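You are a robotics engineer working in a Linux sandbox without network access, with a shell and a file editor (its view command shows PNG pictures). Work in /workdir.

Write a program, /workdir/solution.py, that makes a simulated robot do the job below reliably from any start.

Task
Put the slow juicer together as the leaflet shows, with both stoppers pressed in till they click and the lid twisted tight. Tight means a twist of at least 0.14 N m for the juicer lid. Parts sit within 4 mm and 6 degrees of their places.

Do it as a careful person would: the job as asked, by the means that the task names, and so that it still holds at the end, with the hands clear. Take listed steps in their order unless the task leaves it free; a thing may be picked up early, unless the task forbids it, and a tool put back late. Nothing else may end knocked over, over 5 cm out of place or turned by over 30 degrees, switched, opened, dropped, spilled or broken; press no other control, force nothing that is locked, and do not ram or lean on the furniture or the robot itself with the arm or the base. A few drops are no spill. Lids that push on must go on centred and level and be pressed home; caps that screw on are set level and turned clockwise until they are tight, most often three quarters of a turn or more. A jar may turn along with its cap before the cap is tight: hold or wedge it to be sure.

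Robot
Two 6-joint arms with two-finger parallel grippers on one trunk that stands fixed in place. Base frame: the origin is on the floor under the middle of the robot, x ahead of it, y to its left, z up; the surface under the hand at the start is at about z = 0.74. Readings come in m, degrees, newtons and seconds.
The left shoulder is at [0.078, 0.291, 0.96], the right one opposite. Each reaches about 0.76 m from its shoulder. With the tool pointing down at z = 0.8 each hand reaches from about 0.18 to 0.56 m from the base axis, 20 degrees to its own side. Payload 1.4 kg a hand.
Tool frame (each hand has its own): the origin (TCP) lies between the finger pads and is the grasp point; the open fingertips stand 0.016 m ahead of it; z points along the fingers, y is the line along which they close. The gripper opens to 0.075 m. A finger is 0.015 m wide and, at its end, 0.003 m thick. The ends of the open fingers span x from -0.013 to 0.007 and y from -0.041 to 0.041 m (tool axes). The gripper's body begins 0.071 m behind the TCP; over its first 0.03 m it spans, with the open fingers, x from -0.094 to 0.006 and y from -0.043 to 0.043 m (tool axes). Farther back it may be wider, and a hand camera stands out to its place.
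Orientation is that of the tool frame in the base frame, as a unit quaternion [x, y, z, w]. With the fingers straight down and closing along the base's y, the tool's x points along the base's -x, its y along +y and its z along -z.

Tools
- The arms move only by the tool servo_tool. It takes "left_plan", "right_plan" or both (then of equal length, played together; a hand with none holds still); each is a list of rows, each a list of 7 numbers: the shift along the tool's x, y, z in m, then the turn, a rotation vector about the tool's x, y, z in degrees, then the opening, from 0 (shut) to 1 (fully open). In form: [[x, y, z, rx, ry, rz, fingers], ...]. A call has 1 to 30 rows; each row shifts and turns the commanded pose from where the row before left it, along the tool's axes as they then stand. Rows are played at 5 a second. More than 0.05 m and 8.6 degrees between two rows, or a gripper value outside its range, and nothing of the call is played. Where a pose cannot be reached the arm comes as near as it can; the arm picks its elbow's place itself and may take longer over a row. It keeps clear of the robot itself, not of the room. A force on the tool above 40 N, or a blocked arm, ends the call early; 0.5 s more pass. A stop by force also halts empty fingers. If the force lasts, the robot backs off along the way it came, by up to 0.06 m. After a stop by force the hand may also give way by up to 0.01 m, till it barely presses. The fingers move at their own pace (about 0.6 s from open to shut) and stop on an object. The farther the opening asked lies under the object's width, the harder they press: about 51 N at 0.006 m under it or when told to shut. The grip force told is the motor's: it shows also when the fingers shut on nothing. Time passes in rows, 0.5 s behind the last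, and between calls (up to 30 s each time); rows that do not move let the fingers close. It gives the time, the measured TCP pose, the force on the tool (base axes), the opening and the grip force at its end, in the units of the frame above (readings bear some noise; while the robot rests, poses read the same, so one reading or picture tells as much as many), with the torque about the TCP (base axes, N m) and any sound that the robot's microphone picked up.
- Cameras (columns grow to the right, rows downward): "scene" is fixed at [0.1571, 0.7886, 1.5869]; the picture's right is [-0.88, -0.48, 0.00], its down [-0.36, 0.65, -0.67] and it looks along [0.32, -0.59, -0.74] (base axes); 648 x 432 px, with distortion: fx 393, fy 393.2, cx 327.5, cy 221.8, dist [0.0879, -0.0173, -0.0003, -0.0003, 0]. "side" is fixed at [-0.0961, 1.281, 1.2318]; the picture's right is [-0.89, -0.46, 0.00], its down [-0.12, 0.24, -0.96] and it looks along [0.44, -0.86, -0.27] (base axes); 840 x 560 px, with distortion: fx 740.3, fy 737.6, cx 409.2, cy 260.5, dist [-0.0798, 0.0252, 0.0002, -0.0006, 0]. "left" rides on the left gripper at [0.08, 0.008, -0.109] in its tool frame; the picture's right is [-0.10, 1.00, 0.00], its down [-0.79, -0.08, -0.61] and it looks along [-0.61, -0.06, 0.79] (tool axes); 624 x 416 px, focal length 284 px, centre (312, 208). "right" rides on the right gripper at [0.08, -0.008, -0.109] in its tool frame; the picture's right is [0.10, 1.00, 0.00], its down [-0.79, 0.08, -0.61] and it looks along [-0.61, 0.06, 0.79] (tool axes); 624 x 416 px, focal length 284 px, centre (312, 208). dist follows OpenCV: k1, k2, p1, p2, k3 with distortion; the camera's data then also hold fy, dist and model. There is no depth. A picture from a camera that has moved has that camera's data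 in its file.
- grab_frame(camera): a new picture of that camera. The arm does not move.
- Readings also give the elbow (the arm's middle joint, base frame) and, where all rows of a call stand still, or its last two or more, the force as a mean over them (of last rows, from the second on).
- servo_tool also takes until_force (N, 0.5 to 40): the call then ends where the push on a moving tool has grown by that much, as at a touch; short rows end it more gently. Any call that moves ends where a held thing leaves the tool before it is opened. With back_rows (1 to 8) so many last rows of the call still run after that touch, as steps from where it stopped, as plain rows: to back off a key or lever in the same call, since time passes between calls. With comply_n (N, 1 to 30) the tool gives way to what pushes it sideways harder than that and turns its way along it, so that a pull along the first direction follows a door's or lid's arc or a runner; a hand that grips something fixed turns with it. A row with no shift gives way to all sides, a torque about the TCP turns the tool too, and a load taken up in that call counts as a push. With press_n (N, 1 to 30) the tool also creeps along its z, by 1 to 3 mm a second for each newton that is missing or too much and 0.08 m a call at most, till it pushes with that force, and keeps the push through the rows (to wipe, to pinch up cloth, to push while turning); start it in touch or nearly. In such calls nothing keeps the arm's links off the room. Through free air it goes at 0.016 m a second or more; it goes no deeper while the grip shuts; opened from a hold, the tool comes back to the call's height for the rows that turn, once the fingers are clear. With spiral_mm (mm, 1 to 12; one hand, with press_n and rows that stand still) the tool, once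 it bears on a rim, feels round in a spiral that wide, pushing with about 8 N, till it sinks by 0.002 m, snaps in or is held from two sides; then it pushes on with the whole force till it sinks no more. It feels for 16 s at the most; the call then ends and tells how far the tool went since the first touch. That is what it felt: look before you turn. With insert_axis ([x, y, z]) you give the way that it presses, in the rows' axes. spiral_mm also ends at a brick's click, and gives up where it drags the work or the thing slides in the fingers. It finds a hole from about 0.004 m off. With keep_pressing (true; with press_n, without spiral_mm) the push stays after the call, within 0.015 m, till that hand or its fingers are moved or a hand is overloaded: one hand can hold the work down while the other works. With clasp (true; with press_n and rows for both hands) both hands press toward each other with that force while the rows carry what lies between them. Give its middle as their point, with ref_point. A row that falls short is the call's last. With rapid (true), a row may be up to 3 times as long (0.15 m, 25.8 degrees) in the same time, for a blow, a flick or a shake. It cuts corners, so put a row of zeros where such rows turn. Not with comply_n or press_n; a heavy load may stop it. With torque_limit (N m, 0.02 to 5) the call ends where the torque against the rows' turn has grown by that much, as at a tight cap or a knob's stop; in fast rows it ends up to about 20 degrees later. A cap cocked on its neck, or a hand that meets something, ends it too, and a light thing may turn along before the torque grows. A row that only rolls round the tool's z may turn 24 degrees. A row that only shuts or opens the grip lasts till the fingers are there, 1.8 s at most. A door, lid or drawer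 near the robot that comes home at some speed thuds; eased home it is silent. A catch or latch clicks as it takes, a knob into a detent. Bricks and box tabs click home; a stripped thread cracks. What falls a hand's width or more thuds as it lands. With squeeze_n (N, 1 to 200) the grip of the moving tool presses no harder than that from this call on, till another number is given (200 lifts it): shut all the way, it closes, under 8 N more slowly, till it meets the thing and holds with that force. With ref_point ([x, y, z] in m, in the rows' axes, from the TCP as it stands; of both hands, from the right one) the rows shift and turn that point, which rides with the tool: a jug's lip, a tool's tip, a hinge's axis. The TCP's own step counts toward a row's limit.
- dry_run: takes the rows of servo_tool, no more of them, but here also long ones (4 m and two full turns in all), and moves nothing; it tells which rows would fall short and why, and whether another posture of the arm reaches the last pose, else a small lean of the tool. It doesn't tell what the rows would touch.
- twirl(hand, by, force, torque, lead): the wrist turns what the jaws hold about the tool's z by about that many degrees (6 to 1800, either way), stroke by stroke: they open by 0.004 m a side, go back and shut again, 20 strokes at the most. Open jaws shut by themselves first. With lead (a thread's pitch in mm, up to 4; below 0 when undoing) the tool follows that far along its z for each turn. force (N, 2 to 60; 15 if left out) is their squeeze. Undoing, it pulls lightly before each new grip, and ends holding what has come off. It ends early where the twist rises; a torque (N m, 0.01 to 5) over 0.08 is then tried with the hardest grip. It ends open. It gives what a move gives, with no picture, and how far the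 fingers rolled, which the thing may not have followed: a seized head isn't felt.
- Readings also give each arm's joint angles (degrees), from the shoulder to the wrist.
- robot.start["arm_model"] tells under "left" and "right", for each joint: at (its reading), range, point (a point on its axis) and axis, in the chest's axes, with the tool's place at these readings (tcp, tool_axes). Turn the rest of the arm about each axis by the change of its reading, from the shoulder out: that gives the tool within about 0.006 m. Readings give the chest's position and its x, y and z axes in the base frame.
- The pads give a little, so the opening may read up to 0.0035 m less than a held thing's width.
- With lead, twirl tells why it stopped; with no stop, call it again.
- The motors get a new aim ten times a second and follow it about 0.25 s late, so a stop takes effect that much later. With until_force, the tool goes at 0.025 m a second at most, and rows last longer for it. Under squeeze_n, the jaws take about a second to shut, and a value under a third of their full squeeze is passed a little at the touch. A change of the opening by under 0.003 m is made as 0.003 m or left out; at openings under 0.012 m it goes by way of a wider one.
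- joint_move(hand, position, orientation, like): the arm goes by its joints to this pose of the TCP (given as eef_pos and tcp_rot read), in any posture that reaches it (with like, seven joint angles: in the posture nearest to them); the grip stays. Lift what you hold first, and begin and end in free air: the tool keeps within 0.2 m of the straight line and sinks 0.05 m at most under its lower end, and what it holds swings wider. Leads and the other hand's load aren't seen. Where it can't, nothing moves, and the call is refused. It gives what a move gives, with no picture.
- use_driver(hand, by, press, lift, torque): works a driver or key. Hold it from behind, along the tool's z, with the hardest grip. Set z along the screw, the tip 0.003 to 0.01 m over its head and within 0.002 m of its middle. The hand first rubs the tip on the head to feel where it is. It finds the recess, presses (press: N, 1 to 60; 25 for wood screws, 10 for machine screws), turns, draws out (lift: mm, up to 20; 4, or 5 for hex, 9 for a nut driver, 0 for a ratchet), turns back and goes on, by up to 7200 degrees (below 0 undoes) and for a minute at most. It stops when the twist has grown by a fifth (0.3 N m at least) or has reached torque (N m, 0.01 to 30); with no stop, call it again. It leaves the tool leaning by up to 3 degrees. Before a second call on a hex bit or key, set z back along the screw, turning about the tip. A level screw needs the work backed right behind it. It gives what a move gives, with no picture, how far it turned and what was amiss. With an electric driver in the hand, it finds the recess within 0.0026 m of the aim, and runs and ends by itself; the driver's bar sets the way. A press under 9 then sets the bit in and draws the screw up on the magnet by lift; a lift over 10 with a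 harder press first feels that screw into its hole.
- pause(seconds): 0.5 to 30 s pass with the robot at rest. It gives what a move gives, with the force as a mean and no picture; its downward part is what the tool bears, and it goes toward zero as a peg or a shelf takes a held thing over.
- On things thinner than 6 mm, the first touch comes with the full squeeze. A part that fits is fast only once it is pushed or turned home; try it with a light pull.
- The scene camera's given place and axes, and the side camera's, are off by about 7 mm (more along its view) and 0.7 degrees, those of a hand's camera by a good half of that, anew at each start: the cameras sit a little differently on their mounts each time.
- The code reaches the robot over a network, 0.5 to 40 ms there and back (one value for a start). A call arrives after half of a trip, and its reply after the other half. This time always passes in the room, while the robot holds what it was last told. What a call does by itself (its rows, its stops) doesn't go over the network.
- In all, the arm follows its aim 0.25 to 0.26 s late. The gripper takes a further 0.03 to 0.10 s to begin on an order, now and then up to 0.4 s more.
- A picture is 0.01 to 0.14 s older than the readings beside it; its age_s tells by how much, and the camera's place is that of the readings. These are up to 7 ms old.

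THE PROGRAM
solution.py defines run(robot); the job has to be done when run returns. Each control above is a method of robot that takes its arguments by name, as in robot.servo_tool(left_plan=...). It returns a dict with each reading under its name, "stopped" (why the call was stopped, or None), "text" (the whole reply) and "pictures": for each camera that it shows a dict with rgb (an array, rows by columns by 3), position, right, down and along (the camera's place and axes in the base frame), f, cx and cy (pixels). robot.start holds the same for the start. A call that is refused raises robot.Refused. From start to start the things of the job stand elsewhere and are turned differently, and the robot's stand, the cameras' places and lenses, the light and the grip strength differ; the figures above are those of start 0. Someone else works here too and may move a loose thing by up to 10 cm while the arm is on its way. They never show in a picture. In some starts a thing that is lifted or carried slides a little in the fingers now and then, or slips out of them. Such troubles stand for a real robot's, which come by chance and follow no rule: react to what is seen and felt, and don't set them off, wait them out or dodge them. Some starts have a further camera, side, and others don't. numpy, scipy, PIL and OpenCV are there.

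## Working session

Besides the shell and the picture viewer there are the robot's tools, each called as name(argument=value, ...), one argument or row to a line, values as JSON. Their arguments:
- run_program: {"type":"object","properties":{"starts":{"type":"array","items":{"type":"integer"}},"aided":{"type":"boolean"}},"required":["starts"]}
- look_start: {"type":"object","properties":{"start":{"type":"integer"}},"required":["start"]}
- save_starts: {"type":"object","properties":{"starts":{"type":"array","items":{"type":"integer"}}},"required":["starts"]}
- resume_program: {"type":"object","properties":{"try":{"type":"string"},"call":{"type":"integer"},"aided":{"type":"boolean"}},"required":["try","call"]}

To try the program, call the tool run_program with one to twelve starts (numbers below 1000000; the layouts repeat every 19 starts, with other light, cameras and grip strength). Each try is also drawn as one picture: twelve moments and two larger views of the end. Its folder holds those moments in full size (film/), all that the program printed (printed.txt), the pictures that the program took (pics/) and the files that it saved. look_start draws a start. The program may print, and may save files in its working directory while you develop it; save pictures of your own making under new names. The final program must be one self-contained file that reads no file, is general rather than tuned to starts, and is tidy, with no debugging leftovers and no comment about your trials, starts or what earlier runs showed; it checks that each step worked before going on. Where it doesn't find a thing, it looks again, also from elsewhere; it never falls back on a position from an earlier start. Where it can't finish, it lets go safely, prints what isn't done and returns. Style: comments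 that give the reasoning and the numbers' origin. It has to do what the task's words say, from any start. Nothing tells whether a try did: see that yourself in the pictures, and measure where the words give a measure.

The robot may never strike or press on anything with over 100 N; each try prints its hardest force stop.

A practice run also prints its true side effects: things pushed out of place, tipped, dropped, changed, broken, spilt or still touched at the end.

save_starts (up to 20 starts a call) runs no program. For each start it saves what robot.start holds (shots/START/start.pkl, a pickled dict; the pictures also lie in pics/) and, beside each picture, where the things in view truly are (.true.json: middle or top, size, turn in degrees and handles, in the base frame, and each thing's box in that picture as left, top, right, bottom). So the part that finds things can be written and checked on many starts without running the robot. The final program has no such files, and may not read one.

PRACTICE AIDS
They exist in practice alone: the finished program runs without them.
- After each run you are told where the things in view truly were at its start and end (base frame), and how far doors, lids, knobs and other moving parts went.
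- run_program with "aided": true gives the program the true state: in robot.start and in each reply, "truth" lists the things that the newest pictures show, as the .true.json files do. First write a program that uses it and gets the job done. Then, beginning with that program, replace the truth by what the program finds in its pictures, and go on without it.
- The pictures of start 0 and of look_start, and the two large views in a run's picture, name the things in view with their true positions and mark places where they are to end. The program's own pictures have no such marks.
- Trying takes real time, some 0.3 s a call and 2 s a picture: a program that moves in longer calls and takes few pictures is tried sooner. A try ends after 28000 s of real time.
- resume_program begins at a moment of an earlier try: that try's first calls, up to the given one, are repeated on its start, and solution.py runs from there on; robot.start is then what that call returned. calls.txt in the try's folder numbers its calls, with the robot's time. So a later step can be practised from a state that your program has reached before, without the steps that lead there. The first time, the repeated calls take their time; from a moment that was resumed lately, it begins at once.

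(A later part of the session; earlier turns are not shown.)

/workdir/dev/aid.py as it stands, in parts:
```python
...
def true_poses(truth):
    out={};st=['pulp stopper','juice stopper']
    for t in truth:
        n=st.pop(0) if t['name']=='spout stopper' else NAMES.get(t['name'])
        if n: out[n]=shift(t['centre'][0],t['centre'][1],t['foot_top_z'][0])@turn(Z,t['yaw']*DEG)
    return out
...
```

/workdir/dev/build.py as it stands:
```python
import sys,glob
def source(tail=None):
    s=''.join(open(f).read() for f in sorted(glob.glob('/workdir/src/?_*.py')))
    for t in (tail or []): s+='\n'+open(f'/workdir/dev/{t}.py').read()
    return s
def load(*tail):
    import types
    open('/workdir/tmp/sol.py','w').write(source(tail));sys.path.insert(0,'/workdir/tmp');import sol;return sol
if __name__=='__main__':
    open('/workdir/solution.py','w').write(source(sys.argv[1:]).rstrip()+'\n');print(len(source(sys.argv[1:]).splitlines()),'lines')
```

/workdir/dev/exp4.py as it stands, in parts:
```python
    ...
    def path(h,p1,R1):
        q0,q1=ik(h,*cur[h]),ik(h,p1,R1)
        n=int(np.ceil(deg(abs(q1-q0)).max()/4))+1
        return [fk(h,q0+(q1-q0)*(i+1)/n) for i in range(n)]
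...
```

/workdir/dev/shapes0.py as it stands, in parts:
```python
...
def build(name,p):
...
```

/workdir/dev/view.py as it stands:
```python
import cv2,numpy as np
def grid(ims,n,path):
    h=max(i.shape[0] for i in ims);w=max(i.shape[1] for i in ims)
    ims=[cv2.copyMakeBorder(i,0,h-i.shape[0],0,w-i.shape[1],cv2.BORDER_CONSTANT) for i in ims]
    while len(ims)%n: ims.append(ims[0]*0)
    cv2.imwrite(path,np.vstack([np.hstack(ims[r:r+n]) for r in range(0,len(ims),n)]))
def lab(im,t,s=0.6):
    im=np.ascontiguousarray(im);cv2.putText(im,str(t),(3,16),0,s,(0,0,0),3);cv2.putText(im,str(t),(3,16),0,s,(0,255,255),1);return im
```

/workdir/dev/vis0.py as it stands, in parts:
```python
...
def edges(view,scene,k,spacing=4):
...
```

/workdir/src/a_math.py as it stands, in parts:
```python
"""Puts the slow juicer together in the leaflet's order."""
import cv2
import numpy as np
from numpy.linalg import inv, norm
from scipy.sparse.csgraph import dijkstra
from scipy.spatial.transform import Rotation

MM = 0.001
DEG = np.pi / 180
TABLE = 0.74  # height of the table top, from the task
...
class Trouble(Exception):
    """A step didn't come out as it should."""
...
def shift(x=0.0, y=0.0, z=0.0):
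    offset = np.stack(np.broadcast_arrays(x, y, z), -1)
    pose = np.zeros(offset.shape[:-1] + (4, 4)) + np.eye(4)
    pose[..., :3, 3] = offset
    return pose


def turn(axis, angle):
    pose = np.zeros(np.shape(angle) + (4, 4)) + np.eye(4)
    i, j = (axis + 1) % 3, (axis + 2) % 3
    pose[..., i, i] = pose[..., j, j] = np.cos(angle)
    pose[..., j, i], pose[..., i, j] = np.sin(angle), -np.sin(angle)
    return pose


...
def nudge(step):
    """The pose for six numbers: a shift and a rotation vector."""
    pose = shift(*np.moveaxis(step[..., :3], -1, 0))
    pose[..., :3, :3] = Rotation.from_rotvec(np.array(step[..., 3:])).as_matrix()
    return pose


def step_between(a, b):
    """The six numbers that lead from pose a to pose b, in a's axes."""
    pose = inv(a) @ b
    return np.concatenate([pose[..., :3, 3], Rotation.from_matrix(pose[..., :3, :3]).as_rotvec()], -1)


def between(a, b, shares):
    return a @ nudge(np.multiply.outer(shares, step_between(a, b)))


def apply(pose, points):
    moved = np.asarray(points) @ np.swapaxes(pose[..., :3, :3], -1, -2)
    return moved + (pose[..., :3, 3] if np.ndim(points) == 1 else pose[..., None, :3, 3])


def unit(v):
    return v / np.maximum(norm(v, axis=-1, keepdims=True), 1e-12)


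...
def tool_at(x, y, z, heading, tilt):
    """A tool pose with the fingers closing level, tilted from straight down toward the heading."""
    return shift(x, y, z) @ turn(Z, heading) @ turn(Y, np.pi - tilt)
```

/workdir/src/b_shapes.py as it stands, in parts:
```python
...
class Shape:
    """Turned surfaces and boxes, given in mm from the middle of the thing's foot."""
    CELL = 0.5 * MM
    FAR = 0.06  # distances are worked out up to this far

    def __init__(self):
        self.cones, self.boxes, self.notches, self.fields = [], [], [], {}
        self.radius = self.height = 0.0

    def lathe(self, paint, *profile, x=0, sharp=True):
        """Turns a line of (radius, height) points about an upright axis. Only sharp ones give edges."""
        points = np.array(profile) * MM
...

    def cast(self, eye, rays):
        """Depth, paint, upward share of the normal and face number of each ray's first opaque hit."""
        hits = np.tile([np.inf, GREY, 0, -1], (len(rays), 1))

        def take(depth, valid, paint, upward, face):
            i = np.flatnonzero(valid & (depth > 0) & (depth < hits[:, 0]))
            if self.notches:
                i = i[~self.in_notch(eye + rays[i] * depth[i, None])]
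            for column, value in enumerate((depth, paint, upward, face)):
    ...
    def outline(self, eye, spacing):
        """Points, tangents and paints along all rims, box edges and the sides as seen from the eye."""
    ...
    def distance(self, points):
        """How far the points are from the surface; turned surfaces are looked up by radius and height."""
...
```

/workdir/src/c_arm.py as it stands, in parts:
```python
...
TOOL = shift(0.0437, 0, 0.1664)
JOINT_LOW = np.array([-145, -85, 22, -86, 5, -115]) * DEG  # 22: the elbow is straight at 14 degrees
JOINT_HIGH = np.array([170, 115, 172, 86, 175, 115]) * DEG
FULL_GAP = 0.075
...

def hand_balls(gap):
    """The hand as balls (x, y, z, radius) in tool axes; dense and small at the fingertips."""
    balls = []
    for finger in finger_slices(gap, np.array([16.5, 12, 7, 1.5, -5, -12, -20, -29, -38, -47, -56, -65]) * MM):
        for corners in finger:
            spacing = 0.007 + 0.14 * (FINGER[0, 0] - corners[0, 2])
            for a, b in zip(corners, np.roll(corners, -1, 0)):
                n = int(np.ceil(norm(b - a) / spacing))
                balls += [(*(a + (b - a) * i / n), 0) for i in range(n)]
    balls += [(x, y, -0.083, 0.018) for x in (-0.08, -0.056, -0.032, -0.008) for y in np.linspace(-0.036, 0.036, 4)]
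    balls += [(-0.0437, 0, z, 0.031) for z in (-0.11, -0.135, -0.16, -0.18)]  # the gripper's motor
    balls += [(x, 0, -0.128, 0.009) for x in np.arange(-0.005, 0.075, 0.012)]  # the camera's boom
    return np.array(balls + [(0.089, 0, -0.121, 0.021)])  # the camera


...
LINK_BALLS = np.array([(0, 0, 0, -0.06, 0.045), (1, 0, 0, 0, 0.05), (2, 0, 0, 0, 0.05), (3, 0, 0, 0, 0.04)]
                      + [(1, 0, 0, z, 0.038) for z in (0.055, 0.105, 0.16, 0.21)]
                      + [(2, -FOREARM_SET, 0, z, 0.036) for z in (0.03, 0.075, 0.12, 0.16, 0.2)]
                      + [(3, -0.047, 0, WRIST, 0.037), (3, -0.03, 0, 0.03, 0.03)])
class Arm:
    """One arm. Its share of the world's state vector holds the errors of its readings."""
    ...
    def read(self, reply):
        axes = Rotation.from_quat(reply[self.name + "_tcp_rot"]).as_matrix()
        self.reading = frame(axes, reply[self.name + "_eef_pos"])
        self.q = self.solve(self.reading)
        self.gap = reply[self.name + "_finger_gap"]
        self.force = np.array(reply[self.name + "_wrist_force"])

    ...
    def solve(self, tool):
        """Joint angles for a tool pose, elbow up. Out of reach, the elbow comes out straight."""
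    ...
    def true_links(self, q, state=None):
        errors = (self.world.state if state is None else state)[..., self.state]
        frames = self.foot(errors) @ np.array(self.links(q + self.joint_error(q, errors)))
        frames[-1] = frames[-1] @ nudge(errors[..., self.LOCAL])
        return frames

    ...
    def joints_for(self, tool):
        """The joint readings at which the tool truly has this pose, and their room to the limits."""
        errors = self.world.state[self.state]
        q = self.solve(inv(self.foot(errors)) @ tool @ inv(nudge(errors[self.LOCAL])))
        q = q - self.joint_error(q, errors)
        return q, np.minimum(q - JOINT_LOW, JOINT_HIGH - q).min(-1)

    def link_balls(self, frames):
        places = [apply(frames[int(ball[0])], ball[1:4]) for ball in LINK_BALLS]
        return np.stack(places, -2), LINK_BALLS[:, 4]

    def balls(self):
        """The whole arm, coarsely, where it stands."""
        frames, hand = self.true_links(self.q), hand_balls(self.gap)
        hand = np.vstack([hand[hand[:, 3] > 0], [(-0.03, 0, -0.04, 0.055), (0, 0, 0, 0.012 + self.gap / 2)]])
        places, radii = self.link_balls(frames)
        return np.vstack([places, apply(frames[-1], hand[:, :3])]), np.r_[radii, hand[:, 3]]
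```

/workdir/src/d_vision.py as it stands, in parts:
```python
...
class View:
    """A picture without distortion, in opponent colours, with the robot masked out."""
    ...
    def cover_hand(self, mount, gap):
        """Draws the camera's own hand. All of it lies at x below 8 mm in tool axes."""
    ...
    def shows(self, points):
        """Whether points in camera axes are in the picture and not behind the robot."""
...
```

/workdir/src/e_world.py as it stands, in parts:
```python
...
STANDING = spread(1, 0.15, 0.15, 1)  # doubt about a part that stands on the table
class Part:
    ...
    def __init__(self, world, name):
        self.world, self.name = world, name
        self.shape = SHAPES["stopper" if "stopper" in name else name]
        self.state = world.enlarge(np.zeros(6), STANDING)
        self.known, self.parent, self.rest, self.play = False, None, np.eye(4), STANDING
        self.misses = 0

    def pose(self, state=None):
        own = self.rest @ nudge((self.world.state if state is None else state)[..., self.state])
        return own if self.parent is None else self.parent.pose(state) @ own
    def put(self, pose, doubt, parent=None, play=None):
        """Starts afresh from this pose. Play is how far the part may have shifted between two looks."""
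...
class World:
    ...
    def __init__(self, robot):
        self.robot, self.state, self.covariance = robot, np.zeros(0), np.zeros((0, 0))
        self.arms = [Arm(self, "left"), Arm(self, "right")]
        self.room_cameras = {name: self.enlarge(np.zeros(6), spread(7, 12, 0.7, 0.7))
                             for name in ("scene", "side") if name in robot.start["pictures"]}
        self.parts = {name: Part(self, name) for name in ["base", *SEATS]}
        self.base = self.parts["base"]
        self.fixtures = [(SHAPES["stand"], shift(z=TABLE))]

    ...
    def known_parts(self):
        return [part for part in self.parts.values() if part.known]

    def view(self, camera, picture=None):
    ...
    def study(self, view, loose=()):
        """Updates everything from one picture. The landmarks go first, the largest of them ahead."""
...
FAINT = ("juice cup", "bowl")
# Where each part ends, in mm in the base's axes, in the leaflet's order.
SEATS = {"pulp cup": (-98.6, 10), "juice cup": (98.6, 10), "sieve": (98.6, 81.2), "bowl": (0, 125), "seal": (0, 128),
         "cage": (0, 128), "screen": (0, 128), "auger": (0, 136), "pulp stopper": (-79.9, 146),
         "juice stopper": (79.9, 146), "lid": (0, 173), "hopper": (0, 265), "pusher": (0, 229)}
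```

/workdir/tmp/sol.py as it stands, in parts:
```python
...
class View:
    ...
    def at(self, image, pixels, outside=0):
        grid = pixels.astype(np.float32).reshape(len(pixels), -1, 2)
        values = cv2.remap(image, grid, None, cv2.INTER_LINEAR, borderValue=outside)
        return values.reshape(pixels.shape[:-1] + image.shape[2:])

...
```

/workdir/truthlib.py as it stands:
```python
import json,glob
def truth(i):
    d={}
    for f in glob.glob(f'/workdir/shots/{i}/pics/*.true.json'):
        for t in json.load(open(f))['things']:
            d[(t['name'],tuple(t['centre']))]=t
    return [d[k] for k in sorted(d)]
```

View /workdir/tmp/a.png

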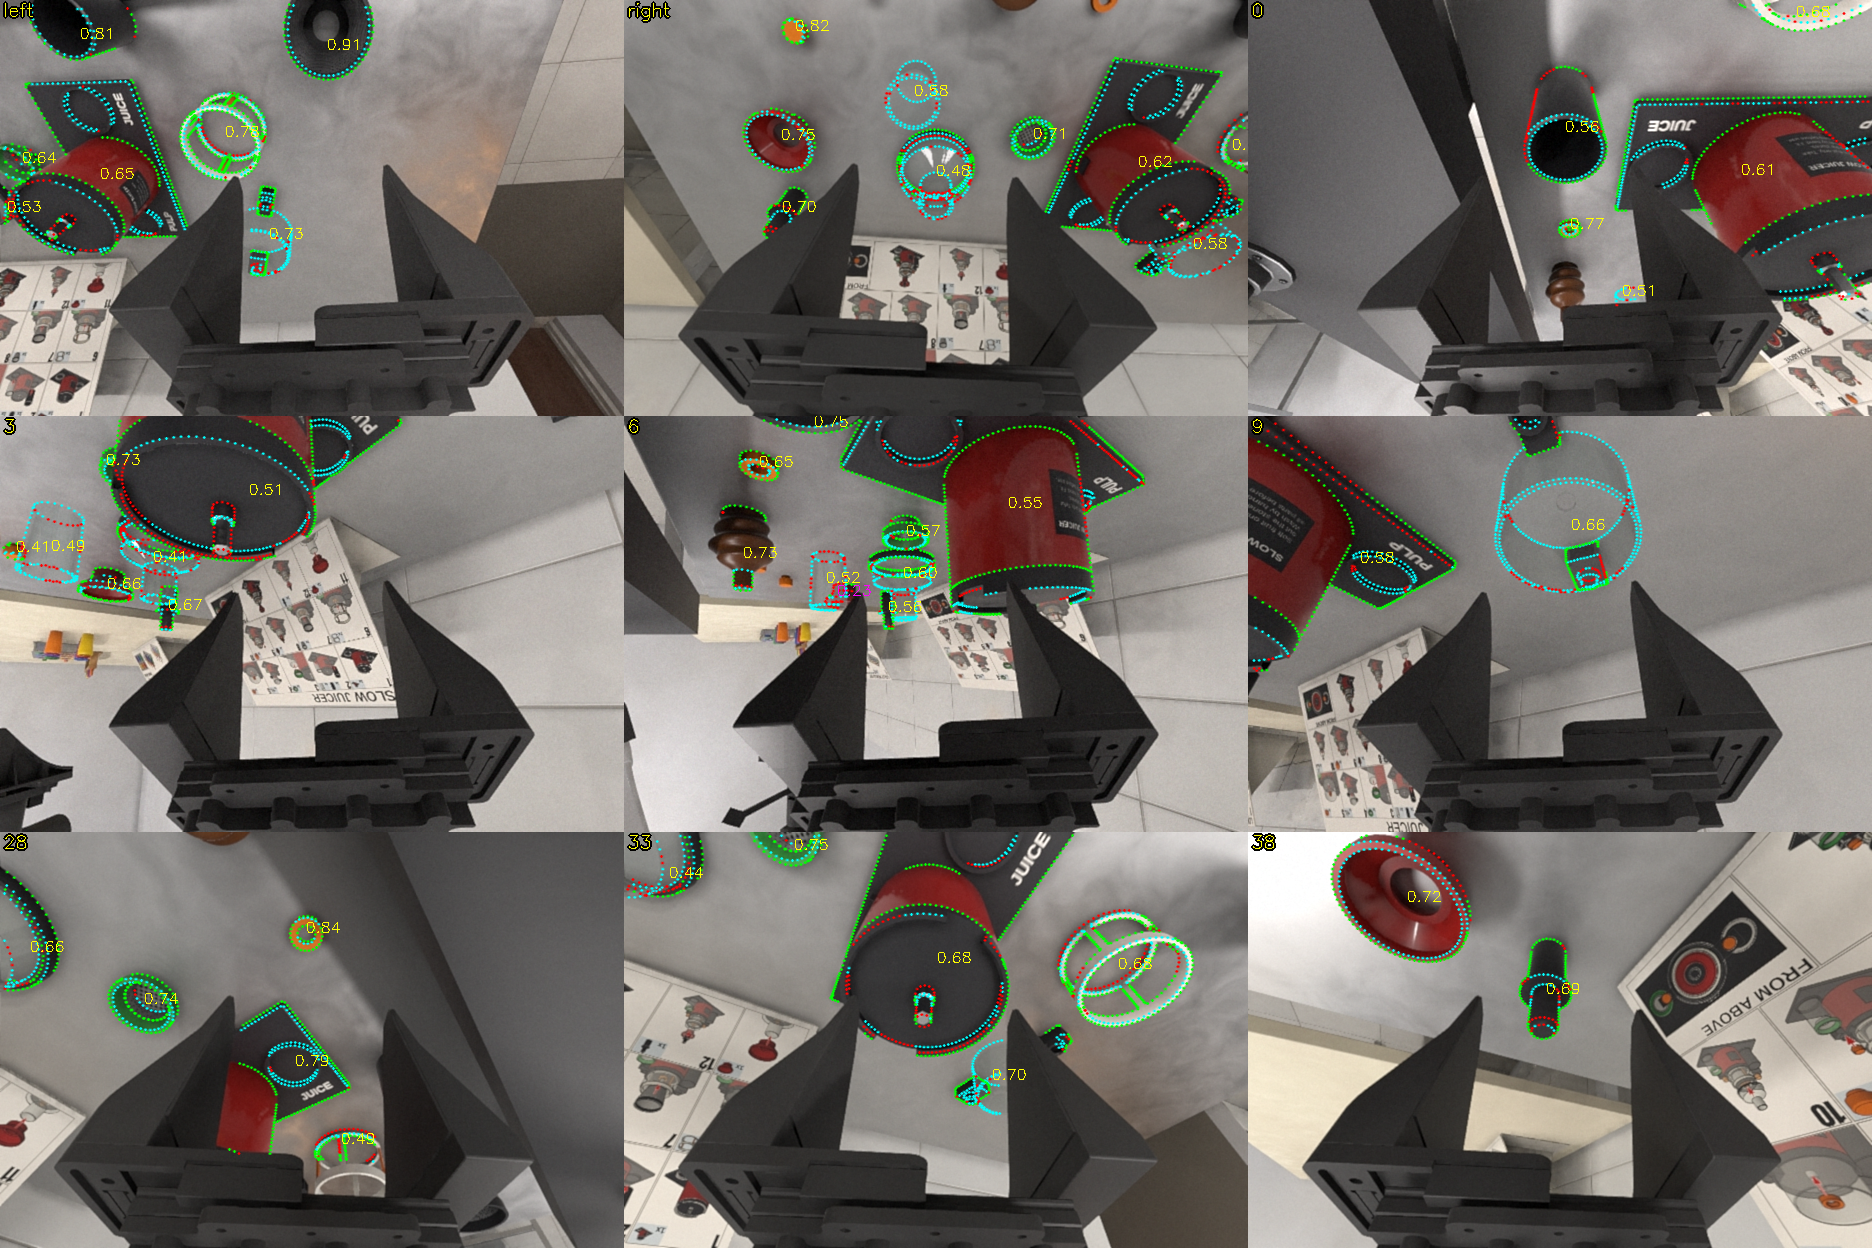

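```bash
cd /workdir/src && cat > f_hand.py <<'E'

# ---------------------------------------------------------------------------
# Moving an arm without touching anything.
# ---------------------------------------------------------------------------

def eased(count):
    """Shares of the way for rows that start and end gently, so that the soft joints don't swing."""
    return 0.5 - 0.5 * np.cos(np.pi * np.arange(1, count + 1) / count)


class Hand(Arm):
    TRAVEL_ROOM = 15 * MM  # kept on the way: the tool sags by a centimetre while it moves

    @property
    def other(self):
        return next(arm for arm in self.world.arms if arm is not self)

    def clearance(self, q, gap, skip=(), load=None, extra=()):
        """For each row of joint readings, the least distance to anything, up to 3 cm.

        The load is a shape with its pose in tool axes; extra are more shapes with their poses."""
        frames, hand = self.true_links(q), hand_balls(round(gap, 3))
        if load:
            rim = apply(load[1], load[0].skin)
            hand = np.vstack([hand, np.c_[rim, np.zeros(len(rim))]])
        links, link_radii = self.link_balls(frames)
        outer = LINK_BALLS[:, 0] >= 2
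        places = np.concatenate([apply(frames[-1], hand[:, :3]), links[:, outer]], 1)
        radii = np.r_[hand[:, 3], link_radii[outer]]
        # The fingertips have to go down to the table for flat parts, so they get 3 mm of credit there.
        least = np.minimum((places[..., Z] - radii - TABLE + 3 * MM * (radii == 0)).min(1), 0.03)
        low, high = (places - radii[:, None]).min(1) - 0.03, (places + radii[:, None]).max(1) + 0.03
        things = [(part.shape, part.pose()) for part in self.world.known_parts()
                  if part is not self.load and part not in skip]
        for shape, pose in things + self.world.fixtures + list(extra):
            corners = apply(pose, shape.corners)
            start, end = corners.min(0), corners.max(0)
            near = np.flatnonzero(np.all((low < end) & (high > start), 1))
            reach = radii[:, None] + 0.03
            i, j = np.nonzero(np.all((places[near] + reach > start) & (places[near] - reach < end), 2))
            np.minimum.at(least, near[i], shape.distance(apply(inv(pose), places[near[i], j])) - radii[j])
        # The other arm and this arm's own first links, against the larger balls and a tenth of the small ones.
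        coarse = (radii > 0) | (np.arange(len(radii)) % 10 == 0)
        there, sizes = self.other.balls()
        gaps = cdist(places[:, coarse].reshape(-1, 3), there) - sizes - 0.02
        least = np.minimum(least, (gaps.min(1).reshape(len(q), -1) - radii[coarse]).min(1))
        coarse[len(hand):] = False
        coarse &= np.r_[abs(hand[:, X] + TOOL[0, 3]) > 0.04, np.zeros(outer.sum(), bool)]
        inner = LINK_BALLS[:, 0] <= 2
        gaps = norm(places[:, coarse, None] - links[:, None, inner], axis=3) - link_radii[inner]
        return np.minimum(least, (gaps.min(2) - radii[coarse]).min(1))

    def carried(self):
        return self.load and (self.load.shape, inv(self.pose()) @ self.load.pose())

    def length(self, a, b):
        """About how far the hand goes between two postures; the factors are the joints' levers in m."""
        return norm((a - b) * [0.55, 0.55, 0.45, 0.25, 0.2, 0.16], axis=-1)

    def route(self, goal):
        """Postures to go through to the goal: the shortest free way among some raised and random ones."""
        random, ends, load = np.random.default_rng(0), np.array([self.q, goal]), self.carried()
        gap, tools = max(self.gap, self.opening), self.true_links(ends)[-1]
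        room = np.minimum(self.TRAVEL_ROOM, self.clearance(ends, gap, load=load) - 1.5 * MM)
        nodes, banned = ends, []
        for count in 0, 40, 160:
            if count:
                vias = between(*tools, random.choice([0, 0, 0.25, 0.5, 0.75, 1, 1], count))
                vias[:, :3, 3] += random.normal([0, 0, 0.08], [0.04, 0.04, 0.06], (count, 3)) * random.uniform(0.4, 2, (count, 1))
                vias[:, :2, 3] += (self.shoulder[:2] - vias[:, :2, 3]) * random.uniform(0, 0.25, (count, 1))
                q = np.clip(self.joints_for(vias)[0], JOINT_LOW, JOINT_HIGH)
                nodes = np.vstack([nodes, q[self.clearance(q, gap, load=load) > self.TRAVEL_ROOM]])
            cost = self.length(nodes[:, None], nodes) + 0.05
            free = set()
            for _ in range(150):
                for i, j in banned:
                    cost[i, j] = cost[j, i] = 0
                total, previous = dijkstra(cost, indices=1, return_predecessors=True)
                if np.isinf(total[0]):
                    break
                way = [0]
                while way[-1] != 1:
                    way.append(previous[way[-1]])
                for i, j in zip(way, way[1:]):
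                    if (i, j) not in free:
                        q = np.linspace(nodes[i], nodes[j], int(cost[i, j] / 0.012) + 1)
                        # Near an end that is itself close to something, the room asked for grows gradually.
                        needed = np.minimum((room + 0.15 * self.length(q[:, None], ends)).min(1), self.TRAVEL_ROOM)
                        if np.any(self.clearance(q, gap, load=load) < needed):
                            banned.append((i, j))
                            break
                        free.add((i, j))
                else:
                    return nodes[way[1:]]
        raise Trouble(f"the {self.name} hand finds no free way")

    def play(self, aims, **options):
        """Sends the rows that lead through these poses, given as the readings show them."""
        aims = np.array([self.aim, *aims])
        steps = step_between(aims[:-1], aims[1:]) / [1, 1, 1, DEG, DEG, DEG]
        rows = [[*step, self.opening / FULL_GAP] for step in steps.tolist()]
        self.aim = aims[-1]
        for part in np.array_split(rows, -(-len(rows) // 30)):
            reply = self.world.robot.servo_tool(**{self.name + "_plan": part.tolist()}, **options)
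            for arm in self.world.arms:
                arm.read(reply)
            self.reply = reply
            if reply["stopped"] or any("out of reach" in key for key in reply):
                self.aim = self.reading
                return False
        return True

    def travel(self, goal):
        """Goes by a free way to these joint readings."""
        q, aims = self.q, []
        for via in self.route(goal):
            count = int(max(self.length(q, via) / 0.022, abs(via - q).sum() / (5 * DEG))) + 3
            aims += list(self.links(q + np.outer(np.r_[eased(count), 1], via - q))[-1])
            q = via
        if not self.play(aims):
            raise Trouble(f"the {self.name} hand was stopped on its way: {self.reply['stopped']}")

    def aim_for(self, tool):
        q, room = self.joints_for(tool)
        if np.min(room) < -2 * DEG:
            raise Trouble(f"the {self.name} hand can't reach that far")
        return self.links(q)[-1]

    def slide(self, tool, pace=10 * MM, **options):
        """Goes straight to a true tool pose. False if something stopped it."""
        goal = self.aim_for(tool)
        step = step_between(self.aim, goal)
        count = int(max(norm(step[:3]) / pace, norm(step[3:]) / (3 * DEG))) + 2
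        return self.play(between(self.aim, goal, np.r_[eased(count), 1]), **options)

    def settle(self, tool, tolerance=0.5 * MM):
        """The joints stick a millimetre or two short of their aim: moves the aim on by what is missing."""
        goal = self.aim_for(tool)
        for _ in range(5):
            missing = step_between(self.reading, goal)
            if norm(missing[:3]) < tolerance or norm(missing[:3]) > 8 * MM:
                return
            self.play([self.aim @ nudge(0.8 * missing)] * 2)

    def fingers(self, opening, **options):
        self.opening = opening
        self.play([self.aim] * 3, **options)

    def look(self, *loose):
        return self.world.study(self.world.view(self.name), loose)

E
python3 - <<'E'
import re
s=open('a_math.py').read()
s=s.replace('import cv2\n','from functools import cached_property, lru_cache\n\nimport cv2\n').replace("from scipy.spatial.transform","from scipy.spatial.distance import cdist\nfrom scipy.spatial.transform")
open('a_math.py','w').write(s)
s=open('c_arm.py').read()
s=s.replace("def hand_balls(gap):","@lru_cache\ndef hand_balls(gap):").replace("hand_balls(self.gap)","hand_balls(round(self.gap, 3))")
open('c_arm.py','w').write(s)
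s=open('b_shapes.py').read()
s=s.replace('''    def cast(self''','''    @cached_property
    def skin(self):
        """Points about a centimetre apart on all turned surfaces and box edges."""
        points = [self.outline(np.array([1.0, 0, 0]), 0.01)[0]]
        for x, r0, z0, r1, z1, _, _ in self.cones:
            for r, z in np.linspace((r0, z0), (r1, z1), int(abs(z1 - z0) / 0.015) + 2)[1:-1]:
                angle = np.arange(0, 2 * np.pi, 0.012 / r)
                points.append(np.c_[x + r * np.cos(angle), r * np.sin(angle), np.full(len(angle), z)])
        return np.vstack(points)

    @cached_property
    def corners(self):
        bounds = np.array([self.skin.min(0), self.skin.max(0)])
        return np.array([bounds[pick, range(3)] for pick in np.ndindex(2, 2, 2)])

    def cast(self''')
open('b_shapes.py','w').write(s)
s=open('e_world.py').read()
s=s.replace('[Arm(self, "left"), Arm(self, "right")]','[Hand(self, "left"), Hand(self, "right")]')
open('e_world.py','w').write(s)
E
cat > /workdir/dev/t3.py <<'E'
import sys,pickle,time;sys.path.insert(0,'dev')
import build;S=build.load('aid');globals().update(vars(S))
from view import *
class R: start=pickle.load(open('shots/0/start.pkl','rb'))
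W=World(R);A=W.arms[0];A.other.q=A.other.solve(tool_at(.2,-.52,1.02,-1,.2))
gx,gy=np.meshgrid(np.arange(.18,.88,.03),np.arange(-.12,.72,.03));P=np.c_[gx.ravel(),gy.ravel(),np.full(gx.size,.78)]
want=np.exp(-np.maximum(np.hypot(P[:,0]-.06,P[:,1]-.3)-.62,0)/.12)
rng=np.random.default_rng(0);C=[];V=[]
v=View(R.start['pictures']['left']);v.cover_hand(A.mount,0)
while len(C)<1500:
    c=(round(rng.uniform(.18,.5),2),round(rng.uniform(0,.55),2),round(rng.uniform(.98,1.1),2),int(rng.integers(-9,7))*10,int(rng.integers(-1,8))*5)
    T=tool_at(*c[:3],c[3]*DEG,c[4]*DEG);q,room=A.joints_for(T)
    if room<6*DEG or A.clearance(q[None],0)[0]<.025: continue
    Q=apply(inv(T@A.mount),P);ok=np.all([v.shows(apply(inv(T@A.mount),P+d)) for d in([.03,0,0],[-.03,0,0],[0,.03,0],[0,-.03,0])],0)
    C.append(c);V.append(ok*np.minimum(1,.42/norm(Q,axis=1))**2)
V=np.array(V);sel=[]
f=lambda s:(want*(1-np.exp(-s/1.2))).sum(-1)
for k in range(7): sel.append(f(V[sel].sum(0)+V).argmax())
for it in range(3):
    for k in range(7): sel[k]=f(V[sel[:k]+sel[k+1:]].sum(0)+V).argmax()
print(sorted([C[i] for i in sel],key=lambda c:c[1]));print((V[sel]>0).sum(0).reshape(gx.shape).T[::-2,::-1])
t=time.time();A.clearance(np.tile(A.q,(500,1)),0.03);print(time.time()-t,len(hand_balls(.03)))
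E
cd /workdir; python3 dev/t3.py
```

```text
Still running in the background as job /tmp/bash_jobs.1000/49ee50d551b8 (pid 2234).
```

```bash
J=/tmp/bash_jobs.1000/49ee50d551b8; cat $J/stdout $J/stderr; cat $J/rc 2>/dev/null; kill -- -$(cat $J/pid) 2>/dev/null; cd /workdir; ls src; cat > tmp/x.py <<'E'
import sys,pickle,time;sys.path.insert(0,'dev')
import build;S=build.load('aid');globals().update(vars(S))
class R: start=pickle.load(open('shots/0/start.pkl','rb'))
W=World(R);A=W.arms[0]
T=tool_at(.35,.2,1.03,0,.3);q,room=A.joints_for(T);print(q/DEG,room/DEG,A.clearance(q[None],0),A.clearance(A.q[None],0))
fr=A.true_links(q);h=hand_balls(0.0);P=apply(fr[-1],h[:,:3]);L,r=A.link_balls(fr)
D=cdist(P,L)-r-h[:,3:];D=D[abs(h[:,0]+.0437)>.04][:,LINK_BALLS[:,0]<=2];print(D.min(0)*1000)
t=time.time();A.clearance(np.tile(A.q,(500,1)),0.03);print(time.time()-t,len(hand_balls(.03)))
E
timeout 60 python3 tmp/x.py
```

```text
[(0.49, 0.15, 0.98, -90, 35), (0.5, 0.19, 0.98, -80, 25), (0.49, 0.21, 0.98, 40, 15), (0.49, 0.21, 0.98, 40, 15), (0.5, 0.32, 0.98, -50, 15), (0.49, 0.39, 0.98, -40, 15), (0.49, 0.42, 0.98, 60, 15)]
[[0 1 1 1 1 2 2 2 2 3 3 3 2 4 4 4 3 3 3 3 3 3 3 3 1 1 2 2]
 [0 0 1 1 1 2 2 2 2 3 3 3 3 4 4 4 3 3 3 4 3 3 3 1 2 2 2 2]
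 [2 2 2 1 1 2 2 2 3 3 3 3 3 4 4 3 3 3 4 3 3 3 4 2 2 2 2 2]
 [2 2 2 2 3 4 4 2 2 3 3 3 3 3 3 3 3 3 3 3 3 3 4 2 2 2 3 3]
 [2 2 2 2 2 3 4 4 4 4 5 3 3 3 3 3 3 2 3 4 4 4 5 3 3 3 3 3]
 [3 3 2 2 2 3 3 3 4 4 4 4 4 4 4 4 4 4 4 5 3 3 4 4 4 4 3 3]
 [3 3 3 3 3 3 3 3 3 3 3 3 3 4 4 4 4 2 2 3 3 4 4 4 4 4 3 3]
 [3 3 3 3 3 3 3 3 2 2 2 2 3 3 2 2 2 2 2 3 3 4 4 4 4 4 4 4]
 [1 1 1 1 3 3 3 2 2 2 2 0 0 0 1 1 2 2 2 3 3 4 4 4 4 4 4 4]
 [1 1 1 1 1 0 0 0 0 0 0 0 0 0 0 0 1 2 1 2 2 3 3 3 3 3 3 3]
 [0 0 0 0 0 0 0 0 0 0 0 0 0 0 0 0 0 0 0 1 2 2 2 2 2 2 2 2]
 [0 0 0 0 0 0 0 0 0 0 0 0 0 0 0 0 0 0 0 0 0 2 2 2 2 2 2 2]]
0.03360390663146973 290
0
a_math.py
b_shapes.py
c_arm.py
d_vision.py
e_world.py
f_hand.py
[19.3  3.  89.7 71.  95.4 18.6] 14.950613071771944 [0.] [0.]
[228.1 167.  124.8 144.3 121.7 111.  116.3 154.1 128.4 111.   98.6  84. ]
0.06361174583435059 290
```

```bash
cd /workdir; sed -i 's/FAR = 0.06 /FAR = 0.08 /' src/b_shapes.py; sed -i 's/rng.uniform(.18,.5)/rng.uniform(.2,.46)/; s/rng.uniform(.98,1.1)/rng.uniform(1.0,1.1)/; s/rng.uniform(0,.55)/rng.uniform(0.04,.5)/' dev/t3.py; timeout 200 python3 dev/t3.py
```

```text
[(0.22, 0.18, 1.01, 10, 10), (0.25, 0.21, 1.01, 30, 10), (0.4, 0.28, 1.01, 10, 30), (0.22, 0.3, 1.01, -30, 35), (0.25, 0.34, 1.01, 30, 5), (0.3, 0.41, 1.01, -40, 25), (0.24, 0.47, 1.01, -30, 20)]
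[[2 2 2 2 4 4 5 4 4 4 3 4 4 3 3 5 5 5 5 5 4 4 4 4 3 3 3 3]
 [3 3 3 3 4 5 5 5 4 4 4 3 4 3 3 4 5 5 5 5 4 4 4 3 3 3 3 3]
 [3 3 3 3 4 5 5 5 4 4 4 4 4 4 4 4 5 5 5 4 4 4 3 4 3 3 3 3]
 [4 3 3 3 4 4 5 5 5 4 4 4 5 4 4 4 5 5 4 4 4 3 3 3 3 3 3 3]
 [4 4 4 3 4 4 5 5 5 5 4 4 4 4 4 4 5 4 4 4 3 3 4 3 3 5 4 3]
 [4 4 4 4 5 4 5 5 5 5 5 5 4 4 4 5 4 4 4 4 4 6 4 6 6 5 4 4]
 [4 5 4 4 4 4 5 5 5 5 5 5 5 4 4 5 5 4 5 6 7 7 6 5 5 5 4 4]
 [3 4 4 4 4 3 3 4 4 5 5 4 4 4 4 5 5 5 5 6 6 6 5 5 5 4 4 4]
 [2 2 3 4 4 4 4 4 3 4 4 4 6 5 6 5 5 5 6 6 6 5 5 5 5 4 4 4]
 [2 2 2 3 3 3 4 4 4 4 4 5 5 5 6 6 6 6 6 6 5 5 5 4 4 4 4 4]
 [2 2 2 2 2 3 3 3 4 4 4 4 4 5 5 4 4 5 4 4 4 4 4 4 4 4 4 3]
 [1 1 2 2 2 2 2 3 3 3 3 3 3 2 1 2 2 2 2 3 3 3 3 3 3 3 3 3]]
0.033746957778930664 290
```

```bash
cd /workdir/src && python3 - <<'E'
s=open('e_world.py').read()
s=s[:s.index('# Where each part ends')]
s=s.replace('["base", *SEATS]','["base", *STEPS]').replace('        self.misses = 0\n\n    def pose','        self.misses = 0\n        self.step = STEPS.get(name)\n\n    def pose')
open('e_world.py','w').write(s)
s=open('b_shapes.py').read()
s+='''
# One step of the leaflet, in mm. The part ends on a support, at (x, z) in that one's axes. On its way down it has
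# to be over everything at "over" and centred at "entry" above that seat. A grip is (radius of the wall that it
# pinches, or 0 to go across the part; width between the pads; height of the fingertips' lowest point).
Step = namedtuple("Step", "support x z over entry grips squeeze")
CUP_GRIPS = [(0, 56.5, 63), (26.8, 3, 70)]
STEPS = {
    "pulp cup": Step("base", -98.6, 10, 6, 6, CUP_GRIPS, 20),
    "juice cup": Step("base", 98.6, 10, 6, 6, CUP_GRIPS, 20),
    "sieve": Step("juice cup", 0, 71.2, 14, 14, [(0, 57.6, 15)], 20),
    "bowl": Step("base", 0, 125, 32, 32, [(52.6, 3, 39)], 40),
    "seal": Step("base", 0, 128, 55, 29, [(0, 27.8, 1.5)], 12),
    "cage": Step("bowl", 0, 3, 55, 55, [(47.3, 4, 56.5)], 30),
    "screen": Step("bowl", 0, 3, 66, 29, [(41.1, 3.7, 67.5)], 30),
    "auger": Step("base", 0, 136, 70, 21, [(0, 17.6, 71)], 40),
    "pulp stopper": Step("bowl", -79.9, 21, 6.3, 6.3, [(0, 23.4, 8.5)], 40),
    "juice stopper": Step("bowl", 79.9, 21, 6.3, 6.3, [(0, 23.4, 8.5)], 40),
    "lid": Step("bowl", 0, 48, 48, 21, [(0, 42.4, 78)], 30),
    "hopper": Step("lid", 0, 92, 13, 13, [(40.4, 3.7, 34.5)], 30),
    "pusher": Step("hopper", 0, -36, 80, 52, [(0, 23.6, 76)], 30),
}

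'''
open('b_shapes.py','w').write(s)
s=open('a_math.py').read()
s=s.replace('from functools','from collections import namedtuple\nfrom functools')
open('a_math.py','w').write(s)
E
cat > g_plan.py <<'E'

# ---------------------------------------------------------------------------
# Choosing hand and grip. The arms are short for this table, so most grips have to be tilted.
# ---------------------------------------------------------------------------

TILTS = np.arange(-10, 86, 5) * DEG
HEADINGS = np.arange(0, 360, 10) * DEG
PAD, PAD_RADIUS = np.array([-2, 0, 9]) * MM, 7.5 * MM  # the largest circle on a fingertip, in tool axes
Grip = namedtuple("Grip", "tool width cost")  # the tool's pose in the part's axes, at heading 0


def grips_for(part):
    grips = []
    for rank, (wall, width, lowest) in enumerate(np.array(part.step.grips) * MM):
        for offset in sorted({-wall, wall}):
            for tilt in TILTS:
                height = lowest + PAD_RADIUS * (np.cos(tilt) + abs(np.sin(tilt)))
                tool = tool_at(0, offset, height, 0, tilt) @ shift(*-PAD)
                # At about 25 degrees the camera has a good view of both the part and what lies below it.
                grips.append(Grip(tool, width, rank + ((tilt - 25 * DEG) / (40 * DEG)) ** 2))
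    return grips


def backed_off(tool, distance):
    """The empty hand comes and goes halfway between upright and along its fingers."""
    away = unit([0, 0, 1] - tool[..., :3, Z]) * distance
    return shift(*np.moveaxis(away, -1, 0)) @ tool


def opening_for(grip, spare):
    return min(grip.width + 2 * spare, FULL_GAP)


def stance_costs(hand, part, pose, grips, rise, spare):
    """Cost of taking or leaving the part at this pose, for each grip and heading; infinite where it can't be.

    The hand has to fit there open by spare a side, to back off, and to rise with the part."""
    costs = np.full((len(grips), len(HEADINGS)), np.inf)
    tools = pose @ turn(Z, HEADINGS) @ np.array([grip.tool for grip in grips])[:, None]
    widths = np.array([grip.width for grip in grips])
    for grip in {grip.width: grip for grip in grips}.values():
        g, h = np.nonzero((widths == grip.width)[:, None] & (hand.joints_for(tools)[1] > 0))
        room, gap = np.full(len(g), np.inf), np.full(len(g), np.inf)
        moves = [(backed_off, distance * MM) for distance in (0, 12, 28, 50)]
        moves += [(raised, height) for height in np.linspace(rise, 0, int(rise / 0.03) + 1, endpoint=False)]
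        for move, distance in moves:
            if not len(g):
                break
            q, joint_room = hand.joints_for(move(tools[g, h], distance))
            if move is raised:
                free = hand.clearance(q, grip.width, skip=[part])
            else:
                free = hand.clearance(q, opening_for(grip, spare), skip=[part], extra=[(part.shape, pose)])
            room, gap = np.minimum(room, joint_room), np.minimum(gap, free)
            keep = (room > 0) & (gap > 1 * MM)
            g, h, room, gap = g[keep], h[keep], room[keep], gap[keep]
        swivel = hand.joints_for(tools[g, h])[0][:, 4:] - [np.pi / 2, 0]
        costs[g, h] = (3 * np.exp(-room / (4 * DEG)) + 6 * np.exp(-gap / (2.5 * MM)) + 0.3 * (swivel ** 2).sum(1))
    return costs


def raised(pose, height):
    return shift(z=height) @ pose


def seat_of(part):
    """The part's final pose. Only base and bowl have a yaw that counts."""
    return part.world.parts[part.step.support].pose() @ shift(part.step.x * MM, 0, part.step.z * MM)


Carry = namedtuple("Carry", "hand grip heading yaw goal cost")  # goal None: the seat; yaw is added to the goal's


def best_carry(hand, part, grips, take, leave, goal):
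    """The cheapest way to join a stance for taking and one for leaving."""
    own = np.array([grip.cost for grip in grips])[:, None]
    if part.name == "bowl":
        total = own + take + leave
        g, h = np.unravel_index(total.argmin(), total.shape)
        return Carry(hand, grips[g], HEADINGS[h], 0, goal, total[g, h])
    total = own[:, 0] + take.min(1) + leave.min(1)
    g = total.argmin()
    heading = HEADINGS[take[g].argmin()]
    return Carry(hand, grips[g], heading, HEADINGS[leave[g].argmin()] - heading, goal, total[g])


def plan_carry(part):
    grips, carries = grips_for(part), []
    for hand in part.world.arms:
        take = stance_costs(hand, part, part.pose(), grips, 0.04, 9 * MM)
        leave = stance_costs(hand, part, seat_of(part), grips, (part.step.over + 15) * MM, 5 * MM)
        carries.append(best_carry(hand, part, grips, take, leave, None))
    return min(carries, key=lambda carry: carry.cost)

E
cat > /workdir/dev/t4.py <<'E'
import sys,pickle,time;sys.path.insert(0,'dev');sys.path.insert(0,'.')
import build;S=build.load('aid');globals().update(vars(S))
from truthlib import truth
for i in eval(sys.argv[1]):
    class R: start=pickle.load(open(f'shots/{i}/start.pkl','rb'))
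    W=World(R);t0=time.time()
    for n,T in true_poses(truth(i)).items(): W.parts[n].put(T,STANDING)
    for a in W.arms: a.q=a.solve(tool_at(.14,.55*a.side,1.03,1.2*a.side,.2))
    out=''
    for n in STEPS:
        p=W.parts[n];g=grips_for(p);c=plan_carry(p)
        if np.isfinite(c.cost): out+=' %s%2d/%3.1f'%(c.hand.name[0],round(np.arccos(-c.grip.tool[2,2])/DEG),c.cost)
        else:
            a=[np.isfinite(stance_costs(h,p,p.pose(),g,.04,.009).min()) for h in W.arms];b=[np.isfinite(stance_costs(h,p,seat_of(p),g,(p.step.over+15)*MM,.005).min()) for h in W.arms]
            out+='  %s>%s  '%tuple(''.join(k if x else '-' for k,x in zip('LR',y)) for y in(a,b))
        p.put(seat_of(p),STANDING)
    print('%2d'%i,out,'%.0fs'%(time.time()-t0))
print('   '+''.join('%8s'%n.replace('stopper','st')[:7] for n in STEPS))
E
cd /workdir; timeout 500 python3 dev/t4.py "range(19)"
```

```text
 0  l25/1.4 r45/1.4 r45/1.3 l35/3.0 l35/4.4 l35/3.5 l40/3.7 l40/1.3 l30/1.0 r50/1.4 l65/2.0  -R>LR   l55/1.7 6s
 1  l25/1.2  LR>L-   l35/1.4  L->LR   l25/4.3 l30/3.4 l35/3.6 l40/1.2 l25/1.0 l40/4.4 l50/1.4 r60/4.6 l55/1.5 7s
 2  r20/1.2 r25/1.2 r25/1.0 l20/1.8 l25/4.3 l25/3.4 r40/3.9 l30/1.1 r25/1.6 r25/1.1 r35/1.0 r35/2.3 r45/1.3 8s
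 3  l55/2.6  -R>L-   l35/1.2 l35/2.5 l35/4.5 l40/3.6 l45/3.9 l50/1.5 r35/1.1 l30/1.1 r60/1.8 r60/4.6 l65/2.0 6s
 4  l35/1.4 r25/1.3 r25/1.0 l20/2.2 l25/4.3 l30/3.5 l35/3.6 r40/1.2 l30/1.1 r25/1.0 r40/1.1 r40/2.9 l55/1.6 8s
 5  l15/1.4  LR>LR   l25/1.0 l30/4.1  LR>LR   l25/3.4 l25/3.8 l35/1.2 l25/1.0 l25/1.1 l35/1.0 r50/2.9 r65/2.0 7s
 6  l35/1.4 r35/1.3 r30/1.1 l40/3.7 l35/4.6 l40/3.6 l45/3.9 l45/1.4 l30/1.0 r35/1.6 r55/1.6 r55/3.2 l60/1.9 6s
 7  l40/1.5 r25/1.2 r25/1.0 l25/2.3 l35/4.4 l35/3.5 l35/3.7 l40/1.2 l30/1.1 r30/1.1 r55/1.7 r55/3.4 l55/1.6 9s
 8  l25/1.2 r40/1.5 l30/1.0 l20/2.0 l25/4.4 r30/3.4 l30/3.6 r35/1.2 l10/3.0 r20/1.5 r35/1.1 r40/2.4 l50/1.4 10s
 9   -->LR   r35/1.3 r25/1.1  L->LR   r35/4.5 r45/3.7 l45/4.0 r50/1.5 r50/2.8 r30/1.0 r50/1.4 r50/2.7 r65/2.4 6s
10  l25/1.2 l35/4.4 l35/1.1  L->LR   l25/4.3 l30/3.4 l30/3.6 l70/2.4 l25/1.0 l40/4.8 l45/1.2  -R>LR   l50/1.4 8s
11  l25/1.3 r25/1.3 r25/1.1 l20/1.9 l25/4.3 l30/3.4 l30/3.6 l35/1.2 l20/1.2 r30/1.1 r45/1.2 r45/2.5 l50/1.4 8s
12   L->L-   r35/1.3 r40/1.2 l25/2.1 l25/4.3 l30/3.5 l35/3.6 l40/1.2 l30/1.0 r45/1.3 l60/1.8  -R>LR   l55/1.6 7s
13  l35/1.3 r35/1.3 r25/1.1  -->LR    -R>-R   l45/3.7 l45/4.0 l50/1.5 l30/1.1 r30/1.0 r50/1.4 r50/2.7 r65/2.3 6s
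14  l25/1.4 r25/1.3 l25/1.0 l40/4.3 r35/4.4 l25/3.4 l30/3.6 l35/1.2 l30/1.1 r30/1.1 r45/1.2 r45/2.5 l45/1.3 7s
15  l25/1.2  -R>--    LR>--    L->LR    LR>--   l50/3.9 l50/4.2 l55/1.7 r35/1.1  -R>--   l55/1.6  -R>LR   r75/2.8 6s
16  r60/2.0 l50/1.6 l25/1.2 l25/2.2 l25/4.3 l30/3.5 l35/3.6 l40/1.2 l45/1.7 l30/1.1 l40/1.1 l60/4.7 l55/1.6 6s
17  l25/1.3 r25/1.3 r25/1.1  L->LR   r25/4.3 r35/3.5 l35/3.7 r30/1.1 r25/1.4 r30/1.1 r35/1.1 r40/2.4 r45/1.3 7s
18  l25/1.4 r25/1.5 l25/1.1 l20/2.4  LR>L-   l25/3.5 l30/3.6 l35/1.2 l30/1.1 r30/1.3 r50/1.5 r55/3.1 l50/1.4 7s
    pulp cu juice c   sieve    bowl    seal    cage  screen   auger pulp st juice s     lid  hopper  pusher
```

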